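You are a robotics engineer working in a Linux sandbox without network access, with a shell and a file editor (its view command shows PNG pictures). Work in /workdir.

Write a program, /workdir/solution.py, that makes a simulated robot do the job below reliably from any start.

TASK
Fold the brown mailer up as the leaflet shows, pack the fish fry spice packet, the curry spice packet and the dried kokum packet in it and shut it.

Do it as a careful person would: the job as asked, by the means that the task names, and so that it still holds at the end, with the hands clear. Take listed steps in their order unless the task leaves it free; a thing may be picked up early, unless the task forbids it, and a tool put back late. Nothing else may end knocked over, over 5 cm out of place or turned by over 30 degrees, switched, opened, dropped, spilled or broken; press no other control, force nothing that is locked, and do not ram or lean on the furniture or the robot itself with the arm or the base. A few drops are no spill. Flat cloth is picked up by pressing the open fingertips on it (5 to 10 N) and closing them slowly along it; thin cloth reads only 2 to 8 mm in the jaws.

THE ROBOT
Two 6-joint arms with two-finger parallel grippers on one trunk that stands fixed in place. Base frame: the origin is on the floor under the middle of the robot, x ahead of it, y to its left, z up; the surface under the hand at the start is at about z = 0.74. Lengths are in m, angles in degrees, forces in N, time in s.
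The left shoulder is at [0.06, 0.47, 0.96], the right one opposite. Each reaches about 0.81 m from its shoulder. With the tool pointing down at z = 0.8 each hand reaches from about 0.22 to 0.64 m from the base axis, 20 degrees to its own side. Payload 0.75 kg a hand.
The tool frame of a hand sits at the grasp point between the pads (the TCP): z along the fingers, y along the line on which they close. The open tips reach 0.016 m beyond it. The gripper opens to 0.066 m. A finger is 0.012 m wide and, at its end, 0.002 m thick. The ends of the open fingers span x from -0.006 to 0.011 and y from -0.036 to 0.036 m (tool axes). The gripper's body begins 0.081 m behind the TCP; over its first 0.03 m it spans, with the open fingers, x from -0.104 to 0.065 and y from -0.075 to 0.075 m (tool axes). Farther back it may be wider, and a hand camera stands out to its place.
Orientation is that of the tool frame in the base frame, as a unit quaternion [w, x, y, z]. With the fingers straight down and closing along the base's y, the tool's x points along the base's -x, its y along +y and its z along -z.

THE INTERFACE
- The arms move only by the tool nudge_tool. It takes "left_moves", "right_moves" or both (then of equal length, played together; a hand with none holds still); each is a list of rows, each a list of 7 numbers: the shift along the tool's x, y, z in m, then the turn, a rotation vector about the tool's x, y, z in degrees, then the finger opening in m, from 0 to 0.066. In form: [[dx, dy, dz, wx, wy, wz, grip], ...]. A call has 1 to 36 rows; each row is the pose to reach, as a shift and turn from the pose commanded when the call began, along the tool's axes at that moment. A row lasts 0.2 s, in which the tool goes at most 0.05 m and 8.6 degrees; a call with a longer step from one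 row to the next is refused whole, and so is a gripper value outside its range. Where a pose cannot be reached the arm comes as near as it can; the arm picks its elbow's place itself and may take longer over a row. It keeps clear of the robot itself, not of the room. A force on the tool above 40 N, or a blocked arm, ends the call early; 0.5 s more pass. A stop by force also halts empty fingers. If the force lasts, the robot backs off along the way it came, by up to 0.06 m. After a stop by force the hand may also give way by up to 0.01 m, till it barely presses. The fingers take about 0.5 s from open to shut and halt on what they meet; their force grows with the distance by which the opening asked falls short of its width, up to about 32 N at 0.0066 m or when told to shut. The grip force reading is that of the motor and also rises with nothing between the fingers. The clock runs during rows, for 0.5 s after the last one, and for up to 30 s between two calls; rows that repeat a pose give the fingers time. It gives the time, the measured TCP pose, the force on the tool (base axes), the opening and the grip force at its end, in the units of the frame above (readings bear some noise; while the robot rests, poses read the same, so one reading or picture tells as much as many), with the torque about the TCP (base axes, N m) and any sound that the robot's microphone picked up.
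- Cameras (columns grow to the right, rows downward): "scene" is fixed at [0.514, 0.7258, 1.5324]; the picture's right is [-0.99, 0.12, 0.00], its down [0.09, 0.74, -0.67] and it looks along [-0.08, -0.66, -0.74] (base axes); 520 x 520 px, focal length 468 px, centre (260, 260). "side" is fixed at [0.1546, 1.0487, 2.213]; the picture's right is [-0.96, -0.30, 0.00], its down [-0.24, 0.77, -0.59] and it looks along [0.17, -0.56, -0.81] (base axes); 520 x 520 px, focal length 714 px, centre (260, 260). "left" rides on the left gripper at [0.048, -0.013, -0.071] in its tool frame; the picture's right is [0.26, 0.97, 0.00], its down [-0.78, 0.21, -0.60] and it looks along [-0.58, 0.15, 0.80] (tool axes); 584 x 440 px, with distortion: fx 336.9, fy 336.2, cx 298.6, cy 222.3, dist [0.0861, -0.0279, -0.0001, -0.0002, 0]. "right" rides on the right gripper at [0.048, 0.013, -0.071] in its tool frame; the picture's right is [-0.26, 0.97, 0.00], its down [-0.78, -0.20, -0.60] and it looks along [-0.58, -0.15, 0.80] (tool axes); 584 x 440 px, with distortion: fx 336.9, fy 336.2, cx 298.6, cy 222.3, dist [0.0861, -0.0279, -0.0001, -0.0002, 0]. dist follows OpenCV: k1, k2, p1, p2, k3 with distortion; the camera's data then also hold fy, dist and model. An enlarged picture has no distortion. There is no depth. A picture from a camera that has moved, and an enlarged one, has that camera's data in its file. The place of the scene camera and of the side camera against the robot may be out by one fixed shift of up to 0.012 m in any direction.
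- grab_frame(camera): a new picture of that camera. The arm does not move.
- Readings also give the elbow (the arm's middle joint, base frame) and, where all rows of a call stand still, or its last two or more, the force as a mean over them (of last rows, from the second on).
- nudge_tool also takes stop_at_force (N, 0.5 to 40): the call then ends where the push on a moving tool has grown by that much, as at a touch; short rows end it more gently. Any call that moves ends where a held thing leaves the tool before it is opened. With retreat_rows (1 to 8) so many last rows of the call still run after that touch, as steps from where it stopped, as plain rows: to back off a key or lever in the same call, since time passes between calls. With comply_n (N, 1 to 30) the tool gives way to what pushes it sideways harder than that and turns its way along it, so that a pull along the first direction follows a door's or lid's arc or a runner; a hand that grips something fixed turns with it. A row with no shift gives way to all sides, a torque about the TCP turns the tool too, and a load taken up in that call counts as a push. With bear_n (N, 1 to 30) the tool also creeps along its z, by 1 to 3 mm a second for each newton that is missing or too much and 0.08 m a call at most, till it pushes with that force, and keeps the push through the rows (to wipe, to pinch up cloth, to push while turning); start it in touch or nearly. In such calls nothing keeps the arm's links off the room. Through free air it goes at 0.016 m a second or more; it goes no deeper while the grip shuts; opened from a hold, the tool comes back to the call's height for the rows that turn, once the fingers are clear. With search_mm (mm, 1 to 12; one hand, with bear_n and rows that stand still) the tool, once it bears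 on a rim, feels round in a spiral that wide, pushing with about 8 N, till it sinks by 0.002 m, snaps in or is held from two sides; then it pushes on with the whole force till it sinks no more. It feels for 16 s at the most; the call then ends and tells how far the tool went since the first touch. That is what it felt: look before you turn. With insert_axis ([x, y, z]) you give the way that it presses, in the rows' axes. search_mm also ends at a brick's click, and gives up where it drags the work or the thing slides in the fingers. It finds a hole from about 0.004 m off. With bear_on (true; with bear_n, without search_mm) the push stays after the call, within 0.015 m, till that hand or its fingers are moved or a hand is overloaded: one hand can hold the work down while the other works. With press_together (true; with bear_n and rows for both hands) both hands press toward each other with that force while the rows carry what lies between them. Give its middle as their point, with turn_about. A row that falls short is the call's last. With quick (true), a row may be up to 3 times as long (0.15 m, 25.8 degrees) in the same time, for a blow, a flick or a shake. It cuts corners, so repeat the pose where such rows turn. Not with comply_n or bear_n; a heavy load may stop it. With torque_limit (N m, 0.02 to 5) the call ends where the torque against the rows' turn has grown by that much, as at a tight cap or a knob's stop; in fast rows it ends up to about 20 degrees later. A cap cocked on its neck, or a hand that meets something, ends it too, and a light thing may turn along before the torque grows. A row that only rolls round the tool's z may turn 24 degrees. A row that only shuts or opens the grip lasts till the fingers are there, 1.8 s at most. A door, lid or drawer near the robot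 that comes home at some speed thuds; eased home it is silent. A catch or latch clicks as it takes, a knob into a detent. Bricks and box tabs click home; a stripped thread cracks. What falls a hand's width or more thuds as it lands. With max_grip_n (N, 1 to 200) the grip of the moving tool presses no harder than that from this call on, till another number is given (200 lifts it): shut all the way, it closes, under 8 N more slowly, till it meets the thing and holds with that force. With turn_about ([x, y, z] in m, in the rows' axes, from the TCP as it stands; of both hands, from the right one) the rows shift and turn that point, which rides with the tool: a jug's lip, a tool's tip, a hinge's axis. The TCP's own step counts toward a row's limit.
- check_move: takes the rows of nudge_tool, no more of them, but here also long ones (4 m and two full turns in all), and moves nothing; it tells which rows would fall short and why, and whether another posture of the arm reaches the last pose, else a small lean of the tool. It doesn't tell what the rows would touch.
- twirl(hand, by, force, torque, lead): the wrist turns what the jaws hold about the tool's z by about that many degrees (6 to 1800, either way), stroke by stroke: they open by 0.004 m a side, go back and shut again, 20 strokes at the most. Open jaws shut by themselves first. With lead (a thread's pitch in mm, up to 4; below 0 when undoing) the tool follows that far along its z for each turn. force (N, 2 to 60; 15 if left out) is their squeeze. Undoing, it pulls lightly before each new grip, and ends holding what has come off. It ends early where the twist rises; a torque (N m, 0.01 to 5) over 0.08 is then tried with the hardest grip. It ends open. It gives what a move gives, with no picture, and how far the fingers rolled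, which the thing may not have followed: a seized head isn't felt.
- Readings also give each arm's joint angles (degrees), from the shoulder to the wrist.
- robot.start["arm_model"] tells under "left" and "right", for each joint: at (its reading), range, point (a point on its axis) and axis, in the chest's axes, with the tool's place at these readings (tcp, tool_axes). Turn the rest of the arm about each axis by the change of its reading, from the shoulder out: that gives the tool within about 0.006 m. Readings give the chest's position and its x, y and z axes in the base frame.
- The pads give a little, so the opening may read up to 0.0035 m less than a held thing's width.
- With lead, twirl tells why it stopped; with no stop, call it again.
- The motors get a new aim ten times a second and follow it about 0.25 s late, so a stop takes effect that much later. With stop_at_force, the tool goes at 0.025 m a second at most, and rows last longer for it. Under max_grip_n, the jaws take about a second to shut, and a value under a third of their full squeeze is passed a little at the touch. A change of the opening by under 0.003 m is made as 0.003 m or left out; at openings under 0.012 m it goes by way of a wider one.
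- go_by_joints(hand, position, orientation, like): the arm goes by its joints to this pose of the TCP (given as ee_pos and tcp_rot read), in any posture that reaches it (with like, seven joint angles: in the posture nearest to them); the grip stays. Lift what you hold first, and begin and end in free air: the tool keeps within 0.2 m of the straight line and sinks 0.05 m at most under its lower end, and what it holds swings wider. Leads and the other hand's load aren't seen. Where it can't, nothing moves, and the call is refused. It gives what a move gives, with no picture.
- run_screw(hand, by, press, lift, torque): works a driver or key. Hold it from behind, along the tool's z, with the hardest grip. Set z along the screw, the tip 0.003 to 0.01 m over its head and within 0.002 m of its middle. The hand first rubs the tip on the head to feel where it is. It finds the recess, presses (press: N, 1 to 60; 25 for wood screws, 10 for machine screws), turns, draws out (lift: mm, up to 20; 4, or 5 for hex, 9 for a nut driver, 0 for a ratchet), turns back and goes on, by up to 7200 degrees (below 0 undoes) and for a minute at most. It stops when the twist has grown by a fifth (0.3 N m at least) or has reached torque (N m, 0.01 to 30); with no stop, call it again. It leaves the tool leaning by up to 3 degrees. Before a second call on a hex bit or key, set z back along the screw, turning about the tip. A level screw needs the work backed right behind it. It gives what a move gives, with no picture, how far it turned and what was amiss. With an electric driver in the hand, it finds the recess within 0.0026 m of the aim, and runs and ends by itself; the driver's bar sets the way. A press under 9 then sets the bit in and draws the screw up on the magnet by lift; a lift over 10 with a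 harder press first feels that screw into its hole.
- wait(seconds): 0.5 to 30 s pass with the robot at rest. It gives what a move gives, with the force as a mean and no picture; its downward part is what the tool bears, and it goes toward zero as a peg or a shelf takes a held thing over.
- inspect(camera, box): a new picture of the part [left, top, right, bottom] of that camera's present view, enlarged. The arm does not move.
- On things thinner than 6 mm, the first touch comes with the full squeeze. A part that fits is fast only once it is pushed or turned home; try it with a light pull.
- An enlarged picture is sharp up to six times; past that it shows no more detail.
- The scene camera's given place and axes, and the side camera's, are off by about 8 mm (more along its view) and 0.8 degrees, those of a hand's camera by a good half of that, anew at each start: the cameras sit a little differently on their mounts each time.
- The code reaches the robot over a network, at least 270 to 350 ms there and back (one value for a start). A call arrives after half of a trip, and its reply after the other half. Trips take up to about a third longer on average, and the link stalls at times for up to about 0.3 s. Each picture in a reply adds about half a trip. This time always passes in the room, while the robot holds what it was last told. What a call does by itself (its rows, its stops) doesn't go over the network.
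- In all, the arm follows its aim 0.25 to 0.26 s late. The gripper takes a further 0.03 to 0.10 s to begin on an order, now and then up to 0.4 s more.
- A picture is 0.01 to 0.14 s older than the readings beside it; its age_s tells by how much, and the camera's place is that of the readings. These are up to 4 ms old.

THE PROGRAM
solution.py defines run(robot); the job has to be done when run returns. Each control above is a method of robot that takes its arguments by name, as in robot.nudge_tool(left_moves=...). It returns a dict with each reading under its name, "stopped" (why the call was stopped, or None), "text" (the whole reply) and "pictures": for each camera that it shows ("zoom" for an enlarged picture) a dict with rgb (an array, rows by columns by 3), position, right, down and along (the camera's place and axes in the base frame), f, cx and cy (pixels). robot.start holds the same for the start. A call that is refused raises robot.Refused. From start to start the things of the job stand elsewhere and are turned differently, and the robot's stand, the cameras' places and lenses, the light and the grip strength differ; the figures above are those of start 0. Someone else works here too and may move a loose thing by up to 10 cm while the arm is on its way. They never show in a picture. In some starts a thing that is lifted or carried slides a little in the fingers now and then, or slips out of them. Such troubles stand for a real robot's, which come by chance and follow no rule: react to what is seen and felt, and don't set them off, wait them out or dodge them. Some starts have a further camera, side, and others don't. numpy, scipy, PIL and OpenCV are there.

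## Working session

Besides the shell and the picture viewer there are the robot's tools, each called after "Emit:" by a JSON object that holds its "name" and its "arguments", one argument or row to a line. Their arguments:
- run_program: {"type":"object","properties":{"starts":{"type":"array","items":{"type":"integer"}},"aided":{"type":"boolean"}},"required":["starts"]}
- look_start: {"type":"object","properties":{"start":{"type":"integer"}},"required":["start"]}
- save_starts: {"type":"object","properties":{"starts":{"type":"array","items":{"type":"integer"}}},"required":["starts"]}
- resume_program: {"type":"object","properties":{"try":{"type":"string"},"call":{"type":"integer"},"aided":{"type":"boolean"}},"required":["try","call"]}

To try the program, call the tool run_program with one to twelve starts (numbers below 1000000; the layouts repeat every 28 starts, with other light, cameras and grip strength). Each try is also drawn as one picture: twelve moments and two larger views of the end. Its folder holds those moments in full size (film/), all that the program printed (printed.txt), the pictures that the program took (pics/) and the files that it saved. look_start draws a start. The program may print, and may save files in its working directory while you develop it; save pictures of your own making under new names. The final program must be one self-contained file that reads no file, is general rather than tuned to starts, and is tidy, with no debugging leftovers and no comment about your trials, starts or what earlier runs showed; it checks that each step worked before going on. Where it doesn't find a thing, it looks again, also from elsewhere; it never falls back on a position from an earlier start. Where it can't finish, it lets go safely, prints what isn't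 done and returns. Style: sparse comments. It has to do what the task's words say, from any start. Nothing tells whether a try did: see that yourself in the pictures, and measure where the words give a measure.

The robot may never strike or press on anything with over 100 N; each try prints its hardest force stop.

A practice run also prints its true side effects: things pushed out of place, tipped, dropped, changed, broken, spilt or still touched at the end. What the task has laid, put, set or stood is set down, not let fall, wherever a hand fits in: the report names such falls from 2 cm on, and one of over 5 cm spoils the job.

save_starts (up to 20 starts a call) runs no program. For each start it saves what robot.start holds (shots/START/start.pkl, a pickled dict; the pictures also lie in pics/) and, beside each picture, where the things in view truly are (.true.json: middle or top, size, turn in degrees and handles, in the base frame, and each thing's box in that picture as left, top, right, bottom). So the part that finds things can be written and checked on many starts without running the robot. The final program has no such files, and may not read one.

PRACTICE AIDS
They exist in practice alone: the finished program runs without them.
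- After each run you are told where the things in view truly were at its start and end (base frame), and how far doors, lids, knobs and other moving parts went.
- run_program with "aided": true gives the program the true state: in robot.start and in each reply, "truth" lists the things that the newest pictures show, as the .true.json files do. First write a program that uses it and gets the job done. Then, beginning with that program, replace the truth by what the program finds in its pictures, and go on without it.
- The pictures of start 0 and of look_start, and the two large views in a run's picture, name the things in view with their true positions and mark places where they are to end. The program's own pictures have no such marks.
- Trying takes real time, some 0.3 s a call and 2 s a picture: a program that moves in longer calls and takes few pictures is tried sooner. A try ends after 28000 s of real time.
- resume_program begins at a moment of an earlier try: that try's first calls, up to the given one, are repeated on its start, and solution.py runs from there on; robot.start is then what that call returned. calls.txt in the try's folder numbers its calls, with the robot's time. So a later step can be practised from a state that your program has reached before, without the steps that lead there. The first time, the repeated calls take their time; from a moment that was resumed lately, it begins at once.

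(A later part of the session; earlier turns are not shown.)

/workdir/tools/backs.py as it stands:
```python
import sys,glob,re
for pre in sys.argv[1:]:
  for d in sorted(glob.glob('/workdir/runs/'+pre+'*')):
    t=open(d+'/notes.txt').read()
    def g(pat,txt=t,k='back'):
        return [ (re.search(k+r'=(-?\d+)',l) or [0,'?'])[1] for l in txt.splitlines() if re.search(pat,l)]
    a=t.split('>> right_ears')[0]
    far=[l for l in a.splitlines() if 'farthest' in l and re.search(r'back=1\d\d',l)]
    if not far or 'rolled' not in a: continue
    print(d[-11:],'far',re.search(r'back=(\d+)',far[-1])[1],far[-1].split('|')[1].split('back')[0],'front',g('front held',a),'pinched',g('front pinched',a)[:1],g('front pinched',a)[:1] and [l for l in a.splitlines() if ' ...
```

```bash
cd /workdir && sed -n 441,869p src/m_steps.py; cat src/n_run.py
```

```text
        arm.go(hover, step=0.004)
        arm.go(self.astride(arm, 0.09, 0.06, 0.05, -1), step=0.012)

    def m(self, arm, t):  #dev
        R = rot_z(-self.scene.pose[2]); o = self.place([0, 0, 0])  #dev
        self.mark('%s up %s low %s F %s click %d' % (t, (R @ (arm.tip(1) - o) * 1e3).round(1), (R @ (arm.tip(-1) - o) * 1e3).round(1), arm.force().round(), self.rig.clicks))  #dev

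    def latch(self, arm):
        """Work a rolled wall's tab into its slot, until it clicks."""
        self.rig.clicks = 0
        for _ in range(3):
            self.press_home(arm, self.drag_home(arm))
            if self.rig.clicks:
                angles = {'out': 89.7, 'top': 90, 'in': 89.5, 'fe': 89.5, 'be': 89.5}
                self.scene.lock(front=89.7, back=90, **{arm.name[0] + name: angle for name, angle in angles.items()})
                return
        raise Trouble(f'the {arm.name} side wall does not latch')

    def side_states(self, arm):
        """How a side flap may stand when the work on it has broken off."""
        names = [arm.name[0] + name for name in ('out', 'top', 'in')]
        states = np.array([(0, 0, 0), (0, 6, 10), (28, 8, 6), (48, 30, 20), (48, 25, 72), (50, 46, 62), (90, 75, 105)])
        unlike = np.abs(states - [self.scene.angles[name] for name in names]).sum(1)
        return dict(zip(names, states[np.argsort(-unlike)].T))

    def straighten_back(self):
        """Draw a sagging back wall forward, or its ear props the side wall up."""
        back, lid, wing = (self.scene.angles[name] for name in ('back', 'lid', 'lwing'))
        self.lead(self.by_wing((back, lid, wing), (96, lid, wing)), 1, self.by_wing((86, lid, wing)))
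        self.scene.expect(3, back=83)
        self.look(self.left, (0, 0.16, 0.02), -60, 40, 0.28)

    def left_side(self):
        arm, self.doubts = self.left, self.side_states(self.left)
        self.look(arm, (0, 0.16, 0.02), -60, 40, 0.28, **self.doubts)
        if self.scene.angles['back'] < 81.5:
            self.straighten_back()
        flat = sum(self.scene.angles[name] for name in self.doubts) < 8
        if flat and not self.lift_flap(['ltop', 'lin'], (-0.026, 0.2555), 0.0757, 41, 8, tries=4):
            raise Trouble('the left flap stays flat on the table')
        self.roll_over(arm, *(self.under(arm, *point) for point in (
            (0.275, 0.07), (0.27, 0.02), (0.262, 0.005), (0.247, 0.005), (0.235, 0.012), (0.222, 0.04))))

    def left_latch(self):
        self.latch(self.left)
        self.left.go(self.left.shifted(UP * 0.04), self.left.shifted(self.towards(self.left, (0, 0.04, 0.06))))
        self.right.go(self.right.shifted(grip=0.03))
        self.right.go(self.right.shifted(-0.09 * self.right.aim[1][:, 2]))

    def take_wall(self):
        """Take the mailer by its finished left wall."""
        arm = self.left
        self.look(arm, (0, 0, 0.03), -70, 35, 0.3)
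        arm.travel(self.astride(arm, 0.1, 0.11, 0.036))
        arm.go(self.astride(arm, 0.1, 0.04, 0.036), step=0.015)
        arm.go(self.astride(arm, 0.1, 0.04), dwell=0.4)
        self.mark('wall held %.1f' % (arm.width() * 1e3))  #dev
        if not 0.005 < arm.width() < 0.013:
            raise Trouble('the left wall is not in the grip')
        self.held = arm.read()[0] - arm.aim[0]
        self.carry(self.scene.pose)

    def carry(self, goal, tip=0):
        """Move the mailer by its left wall to goal, and stand it there or tip it on its left edge."""
        arm, start, edge = self.left, self.scene.pose, np.array([0, 0.1045, 0])
        turn = rot([-np.radians(tip), 0, 0])
        point = edge + turn @ ([-0.018, 0.1, 0.04] - edge) + UP * self.held[2]
        path = []
        for pose in np.linspace(start, goal, 4)[1:]:
            self.scene.expect_pose(pose)
            path.append(self.at(arm, point, turn @ rot_y(-6) @ tool(-90, 0, -90)))
        if tip or np.any(goal != start):
            arm.go(*[(p + UP * 0.002, *rest) for p, *rest in path], step=0.015, turn=3, dwell=0.2)
        if not tip:
            arm.go(path[-1], push=-UP * 8, step=0.002)
        self.mark('carried')  #dev

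    def put_home(self):
        """Bring the mailer, by its left wall, to where both hands reach it well."""
        if not self.near(self.HOME, 2):
            self.right.travel(self.park(self.right))
            if not self.left.push.any():
                self.take_wall()
            self.carry(self.HOME)
            self.left.go(self.left.shifted(grip=0.036))
            self.leave(self.left, height=0.07)
            self.look(self.left, (0, -0.04, 0.04), -80, 40, 0.3)

    def raise_right(self):
        """Tip the mailer so that a finger gets under its right flap, and bend that up."""
        arm = self.right
        self.look(arm, (0, 0.13, 0.02), -80, 55, 0.27)
        self.carry(self.scene.pose, 12)
        arm.travel(self.under(arm, 0.28, 0.08))
        arm.go(*(self.under(arm, *point) for point in ((0.265, 0.024), (0.232, 0.022), (0.228, 0.046))), step=0.012)
        self.mark('under')  #dev
        self.carry(self.scene.pose)
        path = self.rolling(arm, (30, 14, 42, 0, 0.03), (45, 25, 42, 0, 0.03), (60, 45, 42, 0, 0.03))
        arm.go(*path, step=0.012, dwell=0.6)
        self.mark('raised')  #dev
        arm.go(*path[1::-1], self.under(arm, 0.27, 0.08), step=0.02)
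        self.scene.expect(8, rtop=2, rin=15)
        self.look(arm, (0, 0.14, 0.04), -40, 50, 0.28, rout=(0, 30))
        if self.scene.angles['rout'] > 10:
            self.folded.add('rout')

    def right_ears(self):
        if 'rout' not in self.folded:
            self.take_wall()
            view = (0, 0.09, 0.03), -70, 55, 0.25
            for name, goal in (('rfe', (0.376, 0.24, -4)), ('rbe', (0.355, 0.237, -7))):
                self.carry(np.array(goal))
                if name not in self.folded:
                    self.look(self.right, *view)
                    self.fold_ear(self.right, name, *view)

    def right_flap(self):
        self.doubts = self.side_states(self.right)
        for _ in range(3):
            if 'rout' not in self.folded:
                self.raise_right()
        if 'rout' not in self.folded:
            raise Trouble('the right flap stays flat on the table')

    def hold_wall(self, arm, *view, **guesses):
        """Hook a finger over a finished side wall and press on it."""
        ahead = -0.027 if self.scene.angles[arm.name[0] + 'wing'] > 50 else -0.012
        self.hold(arm, (ahead, 0.085, 0.073), (-75, 55, 0), *view, force=12, **guesses)

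    def right_side(self):
        self.doubts = self.side_states(self.right)
        self.put_home()
        self.hold_wall(self.left, (0, 0.1, 0.04), -40, 45, 0.28, **self.doubts)
        now = self.scene.angles
        (p, axes, grip), = self.rolling(self.right, (min(now['rout'], 35), min(now['rtop'] + now['rin'], 20), 42, 0, 0.03))
        self.roll_over(self.right, *((p + self.towards(self.right, (0, y, z)), axes, grip) for y, z in ((0.07, 0.07), (0.015, 0), (0, 0))))

    def right_latch(self):
        self.latch(self.right)
        self.left.go(self.left.aim, push=-UP * 17, dwell=0.6)
        self.mark('firm')  #dev
        self.leave(self.left, self.right, height=0.07)
        zoom(self)  #dev

    def glance(self, point, *view):
        """Look at a part of the table with the right hand and remember the packets there."""
        self.right.travel(self.right.viewing(np.array(point), *view))
        self.scene.snap(self.right)
        fits = {name: self.scene.packet(name, TABLE + 0.012) for name in PACKETS if name not in self.packed}
        self.spots.update({name: spot for name, (spot, share) in fits.items()
                           if share > (0.7 if name in self.spots else 0.45)})
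        note('glance', *['%s %.2f %s' % (k[:4], s, '' if x is None else terr(k, x)) for k, (x, s) in fits.items()])  #dev
        return fits

    def handling(self, spot):
        """Heading, tilt and pose for taking a packet, and the pose for laying it in; None where the hand cannot get at it.

        The fingers do not fit down to the mailer's floor, so a low packet is held near one end and set on the other.
        """
        arm, floor = self.right, 2 * HALF + PACKET[2] * len(self.packed)
        x, y, _ = self.local(spot[:3])
        if -0.13 < x < 0.2 and y > -0.17:
            return None
        options = []
        for heading, end, lean, extra in product((spot[3], spot[3] + 180), (1, -1), range(14, 32, 3), (0, 0.008, 0.016, 0.022)):
            height = max(0.038, floor + 0.0065) + extra
            pitch = np.degrees(np.arcsin((height - floor - 0.0065) / 0.078))
            tilt, along = lean - end * pitch, end * (0.028 if pitch > 1 else 0.01)
            tips = (spot[:3] + rot_z(heading) @ [along, 0, -0.001], self.place((0, along, height)))
            take, lay = ((tip - axes @ TIP, axes, 0.0)
                         for tip, axes in zip(tips, (tool(heading, tilt), tool(self.scene.pose[2] + 90, lean))))
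            joints = [arm.solve(p + UP * z, axes) for (p, axes, _), rise in ((take, 0.05), (lay, 0.1)) for z in (0, rise)]
            if all(q is not None and q[2] > 28 for q in joints) and tilt < 42 and take[0][0] - 0.11 * take[1][0, 2] > 0.255:
                cost = abs(tilt) + lean + 3000 * extra + 0.1 * abs(joints[0][5] - joints[2][5]) + 6 * max(0, 24 - joints[1][4])
                options.append((cost, heading, tilt, take, lay))
        return min(options, key=lambda option: option[0])[1:] if options else None

    def locate(self, name):
        """Find a packet, and measure it from close by with the hand turned as for taking it."""
        for overview in ((0.47, -0.24), (0.36, -0.2), (0.5, -0.4), (0.56, -0.1), (0.33, -0.42), (0.4, 0.05)):
            if name not in self.spots:
                self.glance((*overview, TABLE), 30, 27, 0.42)
            for slant, least in ((27, 0.68), (12, 0.68), (40, 0.68), (27, 0.55)):
                if name not in self.spots:
                    break
                guess = self.spots[name]
                heading, tilt = (self.handling(guess) or (30, 20))[:2]
                spot, share = self.glance(guess[:3], heading, min(tilt + slant, 70), 0.23)[name]
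                if share > least and np.linalg.norm(spot[:2] - guess[:2]) < 0.03:
                    del self.spots[name]
                    return spot
            self.spots.pop(name, None)
        raise Trouble(f'the {name} packet is not to be seen')

    def pull(self, spot):
        """Drag a packet with a fingertip to the nearest place where it can be taken."""
        arm, ways = self.right, [rot_z(heading)[:, 0] for heading in range(0, 360, 30)]
        for length in (0.012, 0.025, 0.04, 0.06, 0.1):
            good = [way for way in ways if self.handling(spot + np.r_[way * length, 0])]
            if good:
                break
        else:
            raise Trouble('a packet is out of reach')
        way = max(good, key=lambda way: way @ sum(good))
        pose = arm.pointing(spot[:3] + UP * PACKET[2] / 2)
        arm.travel((pose[0] + UP * 0.06, *pose[1:]))
        self.press({arm: pose}, 5)
        arm.go(arm.shifted(way * (length + 0.018)), push=2.5 * way - 5 * UP, step=0.008)
        self.leave(arm)

    def take(self, pose):
        """Grasp a packet and lift it; tell whether it is held."""
        arm, (p, axes, _) = self.right, pose
        arm.travel((p - axes[:, 2] * 0.05, axes, OPEN))
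        arm.go((p - axes[:, 2] * 0.018, axes, OPEN), step=0.015, dwell=0.2)
        arm.settle()
        arm.go((p, axes, OPEN), step=0.005)
        self.mark('down %s' % ((arm.read()[0] - pose[0]) @ axes * 1e3).round(1))  #dev
        if arm.read()[0][2] < p[2] + 0.005:
            arm.grip(0, 18)
        self.mark('gripped %.1f' % (arm.width() * 1e3))  #dev
        if not self.holding():
            arm.grip(OPEN)
        arm.go(arm.shifted(UP * 0.02), arm.shifted(UP * 0.065), step=0.02)
        return self.holding()

    def holding(self):
        return 0.048 < self.right.width() < 0.061

    def lay(self, pose):
        """Carry the held packet in from the right, past the lid, and set it down in the mailer."""
        arm, (p, axes, _) = self.right, pose
        above = p + UP * (TABLE + 0.13 - (p + axes @ TIP)[2])
        beside = above + self.towards(arm, (-0.01, 0.22, 0))
        arm.go(*arm.route((beside, axes, 0.0)), (above, axes, 0.0), step=0.045, turn=8.4)
        if self.holding():
            arm.go((p + UP * 0.03, axes, 0.0), step=0.02)
            arm.settle()
            arm.go((p, axes, 0.0), step=0.006)
            self.mark('laid %s w %.1f' % (((arm.read()[0] - pose[0]) * 1e3).round(1), arm.width() * 1e3))  #dev
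        arm.grip(0.061)
        arm.go((above, axes, 0.061), step=0.02)

    def inside(self, name):
        """Look into the mailer and tell whether the packet lies there."""
        self.look(self.right, (0, 0, 0.03), -80, 35, 0.27)
        spot, share = self.scene.packet(name, TABLE + 0.011 + PACKET[2] * len(self.packed))
        note('inside', name, share, '' if spot is None else terr(name, spot), tpack(name))  #dev
        return share > 0.3 and np.all(np.abs(self.local(spot[:3])) < [0.04, 0.07, 0.065])

    def pack(self):
        arm = self.right
        self.doubts, self.spots = {}, {}
        self.rig.travel({self.left: self.view(self.left, (0, 0.1, 0.03), -80, 50, 0.36),
                         arm: self.view(arm, (0, 0, 0.03), -80, 35, 0.27)})
        self.look(arm)
        self.put_home()
        waiting, postponed = [name for name in PACKETS if name not in self.packed], set()
        for _ in range(10):
            name = waiting[0]
            arm.travel(self.view(arm, (0, 0.2, 0.03), -60, 30, 0.3))
            spot = self.locate(name)
            plan = self.handling(spot)
            if plan is None:
                if name in postponed or len(waiting) == 1:
                    self.pull(spot)
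                else:
                    postponed.add(name)
                    waiting.append(waiting.pop(0))
                continue
            self.source = plan[2]
            if self.take(plan[2]):
                self.lay(plan[3])
            self.source = None
            if self.inside(name):
                self.packed.append(waiting.pop(0))
            if not waiting:
                zoom(self)  #dev
                return
        raise Trouble(f'the {waiting[0]} packet is not in the mailer')

    def fold_tuck(self):
        """Bend the tuck flap in, and leave the lid upright."""
        def by_tuck(*stations):
            return [self.by_flap('tuck', (0.264, 0.066), 0, 90, back=89, lid=lid, tuck=tuck) for lid, tuck in stations]

        self.doubts = dict(lid=(-30, 3, 25, 50, 90), tuck=(0, 70, 70, 65, 88))
        winged = max(self.scene.angles['lwing'], self.scene.angles['rwing']) > 50
        if self.scene.angles['lid'] > 15:
            self.look(self.left, *self.LID_VIEW, trust=10, **self.doubts)
        elif not winged:
            self.put_home()
        for _ in range(4):
            lid, tuck = self.scene.angles['lid'], self.scene.angles['tuck']
            if tuck > 55 and (-8 < lid < 15 or lid > 60):
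                return
            if not self.right.push.any():
                self.hold_wall(self.right, (0.08, 0.03, 0.13), -45, 65, 0.3)
                lid, tuck = self.scene.angles['lid'], self.scene.angles['tuck']
            if winged:
                self.lead(by_tuck((lid, tuck), (lid / 2, 75), (-2, 80)), 2, by_tuck((3, 70)))
                self.folded -= {'lwing', 'rwing'}
            else:
                self.lead(by_tuck((lid, tuck), (lid + 10, max(tuck, 30)), (-8, max(tuck, 60)), (4, 95), (16, 130)), 3,
                          by_tuck((8, 100), (3, 75)))
                self.scene.expect(8, lwing=-5, rwing=-5)
            self.look(self.left, (0.04, 0.03, 0.12), -55, 70, 0.3, lid=(lid, 3, 3, 3), tuck=(tuck, 45, 90, 72))
        raise Trouble('the tuck flap does not stay bent')

    def fold_wing(self, arm, other):
        """Fold a lid wing in; the other hand bears on the front wall's middle, or the mailer would turn about it."""
        def stand_by():
            if other.push.any():
                self.leave(other, height=0.04)
            other.travel(self.at(other, (-0.065, 0.17, 0.15), lean))

        name, lean = arm.name[0] + 'wing', (-38, 38, 0)
        if name in self.folded:
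            return
        self.doubts = {name: (0, 30, 70)}
        for _ in range(3):
            stand_by()
            self.hold(other, (-0.042, 0, 0.067), lean, (0.04, 0.05, 0.11), -55, 70, 0.28, force=13)
            now = self.scene.angles
            lid = max(now['lid'] + 4, 3)
            crease = on({**now, 'lid': lid}, 'lid', 0.172, 0.0924)
            if self.fold_in(arm, crease, rot_y(90 - now['back'] - lid), -1, (0.052, 0.036), 1.7):
                self.folded.add(name)
                self.scene.expect(2, **{name: 94, 'lid': lid - 4})
                return stand_by()
            self.scene.expect(8, lid=lid)
            self.take_stock()
        raise Trouble(f'the {arm.name} wing does not fold in')

    def left_wing(self):
        self.fold_wing(self.left, self.right)

    def right_wing(self):
        self.fold_wing(self.right, self.left)
        self.right.travel(self.park(self.right))
        zoom(self)  #dev

    def ridge(self, lid, tuck, on_lid, on_tuck, gap=0.0):
        """Pose of the left hand with one fingertip on the lid's outer face and the other on the tuck flap's."""
        angles = {'back': 89, 'lid': lid, 'tuck': tuck}
        a, b = (on(angles, name, 0.224 + x, 0.02, -0.003 - gap) for name, x in (('lid', -on_lid), ('tuck', on_tuck)))
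        lean = rot_y(-np.degrees(np.arctan2(a[2] - b[2], a[0] - b[0]))) @ tool(-90, np.interp(lid, (0, 40), (35, 8)), 0)
        return self.at(self.left, a, lean, min(OPEN, np.linalg.norm(a - b)), 1)

    def on_lid(self, lid, turn):
        return self.at(self.left, on({'back': 89, 'lid': lid}, 'lid', 0.188, 0.02, -0.004), rot_y(turn) @ tool(-90, 8, 0), OPEN, 1)

    def lower_lid(self):
        """Bring the lid down with the tuck flap held well in, so that it passes behind the front wall."""
        arm, lid, tuck = self.left, self.scene.angles['lid'], self.scene.angles['tuck']
        p, axes, grip = self.ridge(lid, tuck, 0.02, 0.035, 0.007)
        arm.travel((p - 0.06 * axes[:, 2] + UP * 0.03, axes, grip))
        arm.go((p - 0.03 * axes[:, 2], axes, grip), (p, axes, grip), step=0.015)
        self.mark('astride')  #dev
        arm.go(*(self.ridge(*station) for station in ((15, tuck, 0.025, 0.036), (28, 95, 0.032, 0.038), (38, 116, 0.036, 0.038))),
               step=0.008, turn=5)
        self.mark('tuck in')  #dev
        for station in ((50, 116, 0.036, 0.038), (66, 111, 0.036, 0.035)):
            arm.go(self.ridge(*station), push=-UP * 2.5, step=0.005)
            self.mark((station, (arm.read()[0] - arm.aim[0]).round(3)))  #dev

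    def shut(self):
        arm, self.doubts = self.left, dict(lid=(3, 25, 50, 75, 90), tuck=(70, 70, 65, 95, 88))
        self.look(arm, (0.02, 0.05, 0.11), -65, 65, 0.28)
        if self.scene.angles['lid'] < 60:
            self.lower_lid()
        else:
            p, axes, grip = self.on_lid(73, -12)
            arm.travel((p + UP * 0.05, axes, grip))
        for station in ((73, -12), (82, 0), (91, 8)):
            arm.go(self.on_lid(*station), push=-UP * 3, step=0.006, turn=4)
            self.mark((station, (arm.read()[0] - arm.aim[0]).round(3)))  #dev
        arm.go(arm.aim, push=-UP * 10, dwell=2)
        self.mark('pressed %d' % self.rig.clicks)  #dev
        self.leave(arm)
        self.mark('left')  #dev
        self.scene.expect(5, lwing=92, rwing=92)
        self.look(arm, *self.LID_VIEW, trust=15, lid=(25, 50, 75, 90), tuck=(72, 60, 95, 90))
        zoom(self)  #dev
        if self.scene.angles['back'] + self.scene.angles['lid'] < 175:
            raise Trouble('the lid does not stay shut')

    def withdraw(self):
        """Put back a packet that is still held, let go of the mailer and take both hands away."""
        if self.source and self.holding():
            p, axes, _ = self.source
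            self.leave(self.right, height=max(0.005, TABLE + 0.15 - self.right.read()[0][2]))
            self.right.go(*self.right.route((p + UP * 0.06, axes, 0.0)), (p, axes, 0.0), step=0.02)
            self.right.grip(OPEN)
        self.source = None
        for arm in sorted((self.left, self.right), key=lambda arm: arm.push.any()):
            p, axes = arm.read()
            grip = min(OPEN, arm.width() + 0.02 * (arm.width() > 0.001))
            arm.go((p, axes, grip), dwell=0.4)
            if p[2] < TABLE + 0.2:
                back = p - 0.04 * axes[:, 2] + UP * 0.01
                arm.go((p + UP * 0.003, axes, grip), (back, axes, grip), (back + UP * 0.06, axes, grip), step=0.02)
        for arm in (self.left, self.right):
            arm.travel(self.park(arm))

    def take_stock(self):
        self.withdraw()
        self.look(self.left, (0.04, 0.03, 0.05), -60, 50, 0.34, **self.doubts)

    def carry_out(self, steps, tries=4):
        """Go through steps; after trouble, let go, see how things stand and go through them again."""
        for tried in range(tries):
            try:
                if tried:
                    self.take_stock()
                for step in steps:
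                    step(self)
                return
            except Trouble:
                if tried == tries - 1:
                    raise

    TASKS = {
        'find the mailer': (find,),
        'fold up the front, back and left walls': (back_wall, front_wall, hold_front, left_ears, left_side, left_latch),
        'fold up the right wall': (right_ears, right_flap, right_side, right_latch),
        'pack the packets': (pack,),
        'shut the lid': (fold_tuck, left_wing, right_wing, shut),
    }


def run(robot):
    job, tasks = Job(robot), list(Job.TASKS)
    try:
        while tasks:
            job.carry_out(Job.TASKS[tasks[0]])
            tasks.pop(0)
    except Exception as trouble:
        print(f'Not done: {"; ".join(tasks)}. Reason: {trouble}.')
    for _ in range(3):
        try:
            return job.withdraw()
        except Trouble as trouble:
            print(f'The hands are not clear yet: {trouble}.')
```

```bash
cd /workdir && sed -n '1084p;922p' solution.py; ls runs | grep 088; grep -n -i -B12 -A3 "stop" runs/088_start67*/log.txt | cut -c1-260 | head -70
```

```text
        self.rig.play(moves, bear_n=7)
        arm.go(*path, step=0.003, dwell=5)
088_start13
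088_start38
088_start53
088_start6
088_start60
088_start61
088_start62
088_start63
088_start64
088_start65
088_start66
088_start67
67-47 91s l [457 378 849] [-2  3 -3] F [1 0 0] w35.9  | 325 243 -1 1/0 back=43 lwing=19
68-48 93s l [460 447 883] [0 1 1] F [ 1  0 -1] w35.9  | 325 243 -1 1/0 back=43 lwing=19
69-LEAN right 0.5 40.0 [0.31 0.2  0.75]
70-49 95s r [309 189 865] [0 0 3] F [ 0  1 -2] w0.0  | 323 239 -1 1/0 back=42 lwing=19
71-50 96s l [282 412 935] [-1  0 -2] F [3 0 1] w65.9  | 323 239 -1 1/0 back=42
72-## 51 look l 115/127/129 2 1 0.1 back=43(42) lwing=16?
73-52 100s l [361 455 848] [-1  0  0] F [-2  1  0] w0.0  | 323 239 -1 1/0 lwing=19
74-52 100s r [329  21 850] [ 1 -1  1] F [ 2  4 -2] w0.0  | 323 239 -1 1/0 lwing=19
75-53 101s l [360 456 768] [-1  0  1] F [1 0 0] w0.0  | 323 239 -1 1/0 lwing=19
76-53 101s r [329  21 770] [ 1 -1  2] F [0 2 1] w0.0  | 323 239 -1 1/0 lwing=19
77-54 103s l [360 456 761] [-2  0  2] F [-2  2 19] w0.0  | 323 239 0 1/0 lwing=19
78-54 103s r [328  18 761] [ 0 -4  0] F [-2 -4 15] w0.0  | 323 239 0 1/0 lwing=19
79:55 108s l [446 447 758] [-22   3  -2] F [ 2 -1  4] w0.0 stopped in row 21 (left hand): the force on the tool passed its limit at 43 N (the readings are from after the stop); the commanded pose is now the measured one stopped in row 21 (left hand): the force
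80:55 108s r [375  11 761] [-1 -7  0] F [1 1 5] w0.0 stopped in row 21 (left hand): the force on the tool passed its limit at 43 N (the readings are from after the stop); the commanded pose is now the measured one stopped in row 21 (left hand): the force on th
81-## TROUBLE a move was cut short [('back_wall', 1048), ('set_back', 1030), ('bring', 937), ('slide', 922), ('play', 289)]
82-## 56 108s >> trouble1
83-57 110s l [447 447 759] [1 0 0] F [-1  0 -2] w0.0  | 355 235 0 4/0 lwing=18
--
90-63 121s r [ 301 -220  986] [1 0 6] F [3 3 0] w65.9  | 355 235 0 4/0 back=37 lwing=18
91-## jump right True [1. 0. 6.]
92-64 122s r [ 299 -221  986] [-1 -1  6] F [0 1 1] w65.9  | 355 235 0 4/0 back=37 lwing=18
93-65 123s l [262 419 958] [-2  0 -1] F [ 2 -1  1] w65.9  | 355 235 0 4/0 back=37 lwing=18
94-## 66 look l -51/-23/-20/-19/-60/m124/m128/m126/m123/m50 2 2 0.1 back=36(37) lwing=13(18)?
95-## 66 123s >> back_wall1
96-67 128s l [382 453 848] [0 0 0] F [-2  0  1] w0.0  | 355 235 0 4/0 lwing=18
97-67 128s r [367  18 848] [-3 -1  0] F [-2 -2  0] w0.0  | 355 235 0 4/0 lwing=18
98-68 130s l [381 453 767] [-1  0  0] F [1 0 2] w0.0  | 355 235 0 4/0 lwing=18
99-68 130s r [368  19 768] [-2  0 -1] F [-1  0  1] w0.0  | 355 235 0 4/0 lwing=18
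100-69 131s l [380 454 761] [-3  0  2] F [-2  2 21] w0.0  | 355 235 0 4/0 lwing=18
101-69 131s r [367  17 761] [-3 -2  0] F [-1 -2 13] w0.0  | 355 235 0 4/0 lwing=18
102:70 136s l [449 445 758] [-17   2  -2] F [ 0 -1  3] w0.0 stopped in row 21 (left hand): the force on the tool passed its limit at 47 N (the readings are from after the stop); the commanded pose is now the measured one stopped in row 21 (left hand): the forc
103:70 136s r [370  18 761] [-3  0  0] F [0 0 5] w0.0 stopped in row 21 (left hand): the force on the tool passed its limit at 47 N (the readings are from after the stop); the commanded pose is now the measured one stopped in row 21 (left hand): the force on t
104-## TROUBLE a move was cut short [('back_wall', 1048), ('set_back', 1030), ('bring', 937), ('slide', 922), ('play', 289)]
105-## 71 136s >> trouble2
106-72 138s l [450 445 759] [0 0 0] F [ 2  0 -3] w0.0  | 365 237 -1 2/0 lwing=18
```

```bash
cd /workdir && grep -n -i -B8 -A3 "stop" runs/088_start38*/log.txt | cut -c1-260 | head -40; cat src/z_dev.py; python3 tools/backs.py 088 | cut -c1-220
```

```text
150-115 215s r [414 132 768] [ 3 -2  1] F [ 4  5 -5] w0.0  | 401 228 -1 -5/0 back=77 front=14 lfe=32 lid=-29 rbe=-18 rwing=-9
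151-116 216s r [412 130 761] [ 1 -4  1] F [-2 -4 22] w0.0  | 401 227 -1 -5/0 back=77 front=14 lfe=32 lid=-29 rbe=-18 rwing=-9
152-## 117 look l 108 -4 5 0.5 front=15(14) back=79(77) lid=-36(-29) lfe=33(32) lbe=-19 lwing=3? rbe=-18(-18) rwing=-8(-9)
153-## hold off [ 1. -2.  4.]
154-118 219s l [296 216 824] [-2 -1 -1] F [-2  1  2] w65.9  | 401 228 -1 -5/0 back=77 front=14 lfe=32 lid=-29 rbe=-18 rwing=-9
155-119 220s l [295 218 765] [-2  1  0] F [ 0 -2  1] w65.9  | 401 228 -1 -5/0 back=77 front=14 lfe=32 lid=-29 rbe=-18 rwing=-9
156-120 222s r [412 131 760] [ 1 -4  1] F [ -1 -12  26] w0.0  | 401 228 -1 -5/0 back=77 front=14 lfe=32 lid=-29 rbe=-18 rwing=-9
157-121 230s l [360 209 811] [-34   0  16] F [-4 -1  4] w46.4  | 403 229 -1 -6/0 back=77 front=89 lbe=-18 lfe=32 lid=-29 rbe=-18 rwing=-9
158:122 233s l [381 203 804] [-13  -5   9] F [-1  0 -1] w29.9 stopped in row 13 (left hand): the force on the tool passed its limit at 40 N (the readings are from after the stop); the commanded pose is now the measured one stopped in row 13 (left hand): the fo
159-123 234s r [425 125 760] [14 -9  1] F [10  0 15] w0.0  | 447 215 -1 -17/0 back=76 front=78 lfe=30 lid=-30 rbe=-16 rwing=-9
160-## TROUBLE a move was cut short [('front_wall', 1104), ('sweep_front', 1084), ('go', 201), ('go', 294), ('play', 289)]
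161-## 124 234s >> trouble1
import pickle, sys, traceback, base64
np.set_printoptions(precision=4,suppress=True,linewidth=200)
LOG=open('log.txt','w'); NOTE=open('notes.txt','w'); SHOTS=[]; CALLS=[]; T={}; SEEN=[]; BEFORE=[]; CHECK={}
SHORT={'front wall':'front','back wall':'back','lid':'lid','tuck flap':'tuck'}
for _s in('left','right'): SHORT.update({f'{_s} {a}':_s[0]+b for a,b in(('front ear','fe'),('back ear','be'),('outer wall','out'),('wall top','top'),('inner wall','in'),('lid wing','wing'))})
KNOWN={'stopped','text','clock','chest position','chest axes','pictures','truth','stops so far'}
VARIANT=0
def say(*a): print(*a,file=LOG,flush=True)
def note(*a): say('##',*a); print(*a,file=NOTE,flush=True)
def absorb(r):
    if r.get('truth'): SEEN[:]=[]
    for t in r.get('truth') or []:
        n=t['name'].replace('brown mailer ',''); n=SHORT.get(n,n); T[n]=t; SEEN.append(n)
def tangles(): return ' '.join('%s=%.0f'%(n,T[n]['now']) for n in sorted(SEEN) if abs(T[n].get('now',0))>1.5)
def tframe():
    m=T['brown mailer']; return np.array([*m['centre'][:2],TABLE]),(m['yaw']+90+90)%180-90
def tbox(): return '%.0f %.0f %.0f %.0f/%.0f'%(*(np.array(T['brown mailer']['centre'])-[0,0,.7415])*1e3,tframe()[1],T['brown mailer'].get('tilt',0)) if 'brown mailer' in SEEN else ''
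def tfind(k): return next((t for n,t in T.items() if n.startswith(k) and n in SEEN),None)
def terr(k,x):
    t=tfind(k); return '?' if t is None else '%.0f %.0f %.0f %.0f'%(*(x[:3]-t['centre'])*1e3,(x[3]-t['yaw']+90)%180-90)
def tpack(k):
    t=tfind(k)
    if t is None or 'brown mailer' not in T: return ''
    c,y=tframe(); return 'in box %s yaw %.0f tilt %.0f'%((rot_z(-y)@(t['centre']-c)*1e3).round(),(t['yaw']-y)%180,t['tilt'])
class Spy:
    def __init__(s,robot): s.r=robot; s.start=robot.start; s.Refused=robot.Refused; s.last=robot.start; absorb(robot.start)
    def __getattr__(s,name):
        def call(**k):
            r=getattr(s.r,name)(**k); absorb(r); d={a:b for a,b in r.items() if a not in('pictures','text')}; d['call']=(name,k); CALLS.append(d)
            if 'left_ee_pos' in r: s.last=d
            for p in r.get('pictures',{}).values(): SHOTS.append(dict(cam=k.get('camera'),box=k.get('box'),pic=p,r={a:b for a,b in s.last.items() if a!='pictures'},n=len(CALLS),T={n:T[n] for n in SEEN}))
            return r
        return call
def _log(s,arms):
    r=s.state
    for a in arms: say(len(CALLS),'%.0fs'%r['clock'],a.name[0],(a.read()[0]*1e3).round().astype(int),((a.read()[0]-a.aim[0])*1e3).round().astype(int),'F',a.force().round().astype(int),'w%.1f'%(a.width()*1e3),r['stopped'] or '',*[f'{k}: {v}' for k,v in r.items() if k not in KNOWN and not k.startswith(('left','right'))],'|',tbox(),tangles())
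    for k,v in r.items():
        if 'out of reach' in k: note(len(CALLS),'REACH',k[:5],v[:150])
Rig.log=_log
def _mark(s,tag,cam=None):
    if cam: s.rig.robot.grab_frame(camera=cam)
    note(len(CALLS),tag,'|',tbox(),tangles())
Job.mark=_mark
def _report(s,arm):
    d=(s.pose-[*tframe()[0][:2],tframe()[1]])*[1e3,1e3,1] if 'brown mailer' in SEEN else s.pose*[1e3,1e3,1]; sd=np.sqrt(np.diag(s.cov))[33:]
    A=[f"{n}={a:.0f}"+(f"({T[n]['now']:.0f})" if n in SEEN else '')+('?'*int(e>3)) for (n,a),e in zip(s.angles.items(),sd) if abs(a)>2.5 or n in SEEN and abs(T[n]['now'])>2.5]
    note(len(CALLS),'look',arm.name[0],'/'.join(map(str,s.scores)),'%.0f %.0f %.1f'%tuple(d),*A)
Scene.report=_report
def zoom(job,cam='side',size=.22):
    P=job.pics; cam=cam if cam in P else 'scene'; c=P[cam]; d=job.place([0,0,.06])-c['position']; z=d@c['along']; u=c['f']*(d@c['right'])/z+c['cx']; v=c['f']*(d@c['down'])/z+c['cy']; w=min(250,c['f']*size/z)
    u=np.clip(u,w,520-w); v=np.clip(v,w,520-w); job.rig.robot.inspect(camera=cam,box=[int(u-w),int(v-w),int(u+w),int(v+w)])
def _plain(o): return {k:v for k,v in vars(o).items() if k not in('rig','scene','left','right','picture','mounted','robot','latest')}
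def checkpoint(j,name):
    st={k:v for k,v in j.rig.state.items() if k not in('pictures','text','truth','arm_model')}
    CHECK[name]=pickle.dumps(dict(n=len(CALLS),job=_plain(j),scene=_plain(j.scene),left=_plain(j.left),right=_plain(j.right),state=st,mounted=[a.name for a in j.scene.mounted]))
    pickle.dump(CHECK,open('check.pkl','wb')); note(len(CALLS),'%.0fs'%st['clock'],'>>',name)
WANT=dict(back_wall=dict(back=62),front_wall=dict(front=55),left_ears=dict(lfe=75,lbe=75),left_side=dict(lout=75),left_latch=dict(ltop=70,back=85),
          right_ears=dict(rfe=75,rbe=75),right_flap=dict(rout=8),right_side=dict(rout=75),right_latch=dict(rtop=70),fold_tuck=dict(tuck=50),left_wing=dict(lwing=85),right_wing=dict(rwing=85),shut=dict(lid=85,tuck=80))
def run(robot):
    try:
        spy=Spy(robot); skip=None; troubles=0
        if RESUME:
            c=pickle.loads(base64.b64decode(RESUME[1])); spy.start=spy.last=c['state']; j=Job(spy); skip=RESUME[0]; CALLS.extend([None]*c['n'])
            for o,k in((j,'job'),(j.scene,'scene'),(j.left,'left'),(j.right,'right')): vars(o).update(c[k])
            j.scene.mounted={getattr(j,h) for h in c['mounted']}
        else: j=Job(spy); j.pics={k:{a:b for a,b in p.items() if a!='rgb'} for k,p in robot.start['pictures'].items()}
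        for task,steps in Job.TASKS.items():
            again=''
            while True:
                try:
                    if again and task!='find the mailer': checkpoint(j,'trouble'+again); j.take_stock()
                    for f in steps:
                        if skip and f.__name__!=skip: continue
                        skip=None
                        checkpoint(j,f.__name__+again)
                        if f.__name__==STOP: return
                        f(j)
                        bad=[(n,T[n]['now']) for n,lo in WANT.get(f.__name__,{}).items() if n in SEEN and T[n]['now']<lo]
                        if bad: note('BAD',bad); zoom(j)
                        if j.rig.state['clock']>1500: raise Exception('too long')
                    break
                except Trouble as e:
                    note('TROUBLE',str(e)[:200],[(f.name,f.lineno) for f in traceback.extract_tb(e.__traceback__)][1:]); print('TROUBLE',e); zoom(j)
                    troubles+=1; again=str(troubles)
                    if troubles>TRIES: raise
        j.withdraw(); checkpoint(j,'end'); j.rig.robot.grab_frame(camera='scene'); note('END',tbox(),tangles())
    except Exception as e:
        note('FAILED',repr(e)[:200],[(f.name,f.lineno) for f in traceback.extract_tb(e.__traceback__)][1:]); print('FAILED',repr(e)[:100])
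    finally: pickle.dump(SHOTS,open('shots.pkl','wb')); pickle.dump(CALLS,open('log.pkl','wb')); pickle.dump(BEFORE,open('before.pkl','wb'))
088_start13 far 150  381 234 -1 -1/0  front ['78'] pinched ['75']  397 224 0 -8/0 ear ['82'] roll ['82'] press ['82']
088_start38 far 150  398 235 -1 -3/0  front ['78'] pinched ['76']  403 232 0 -10/ ear ['82'] roll ['82'] press ['86']
088_start53 far 151  393 234 -1 -3/0  front ['78'] pinched ['76']  403 230 0 -9/0 ear ['83'] roll ['82'] press ['82']
/088_start6 far 147  395 238 -1 -2/0  front ['76'] pinched ['74']  392 236 0 -5/0 ear ['81'] roll ['80'] press ['80', '80', '81', '81', '80', '80']
088_start60 far 151  378 236 -1 0/0  front ['78'] pinched ['77']  382 232 0 -3/0 ear ['84'] roll ['83'] press ['84', '88']
088_start61 far 151  396 232 -1 -4/0  front ['77'] pinched ['76']  406 229 0 -9/0 ear ['83'] roll ['83'] press ['83', '86']
088_start62 far 151  397 240 -1 -2/0  front ['78'] pinched ['77']  404 235 0 -7/0 ear ['83'] roll ['82'] press ['82']
088_start63 far 151  378 236 -1 0/0  front ['78'] pinched ['76']  384 232 0 -5/0 ear ['83'] roll ['82'] press ['82']
088_start64 far 150  385 243 -1 -2/0  front ['78'] pinched ['77']  395 237 0 -8/0 ear ['83'] roll ['82'] press ['82']
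088_start65 far 150  393 233 -1 0/0  front ['78'] pinched ['76']  402 222 0 -5/0 ear ['83'] roll ['82'] press ['82', '86']
088_start66 far 151  399 236 -1 -3/0  front ['78'] pinched ['76']  407 229 0 -9/0 ear ['83'] roll ['82'] press ['82', '86']
088_start67 far 151  381 240 -1 1/0  front ['79'] pinched ['76']  392 231 0 -3/0 ear ['83'] roll ['82'] press ['83']
```

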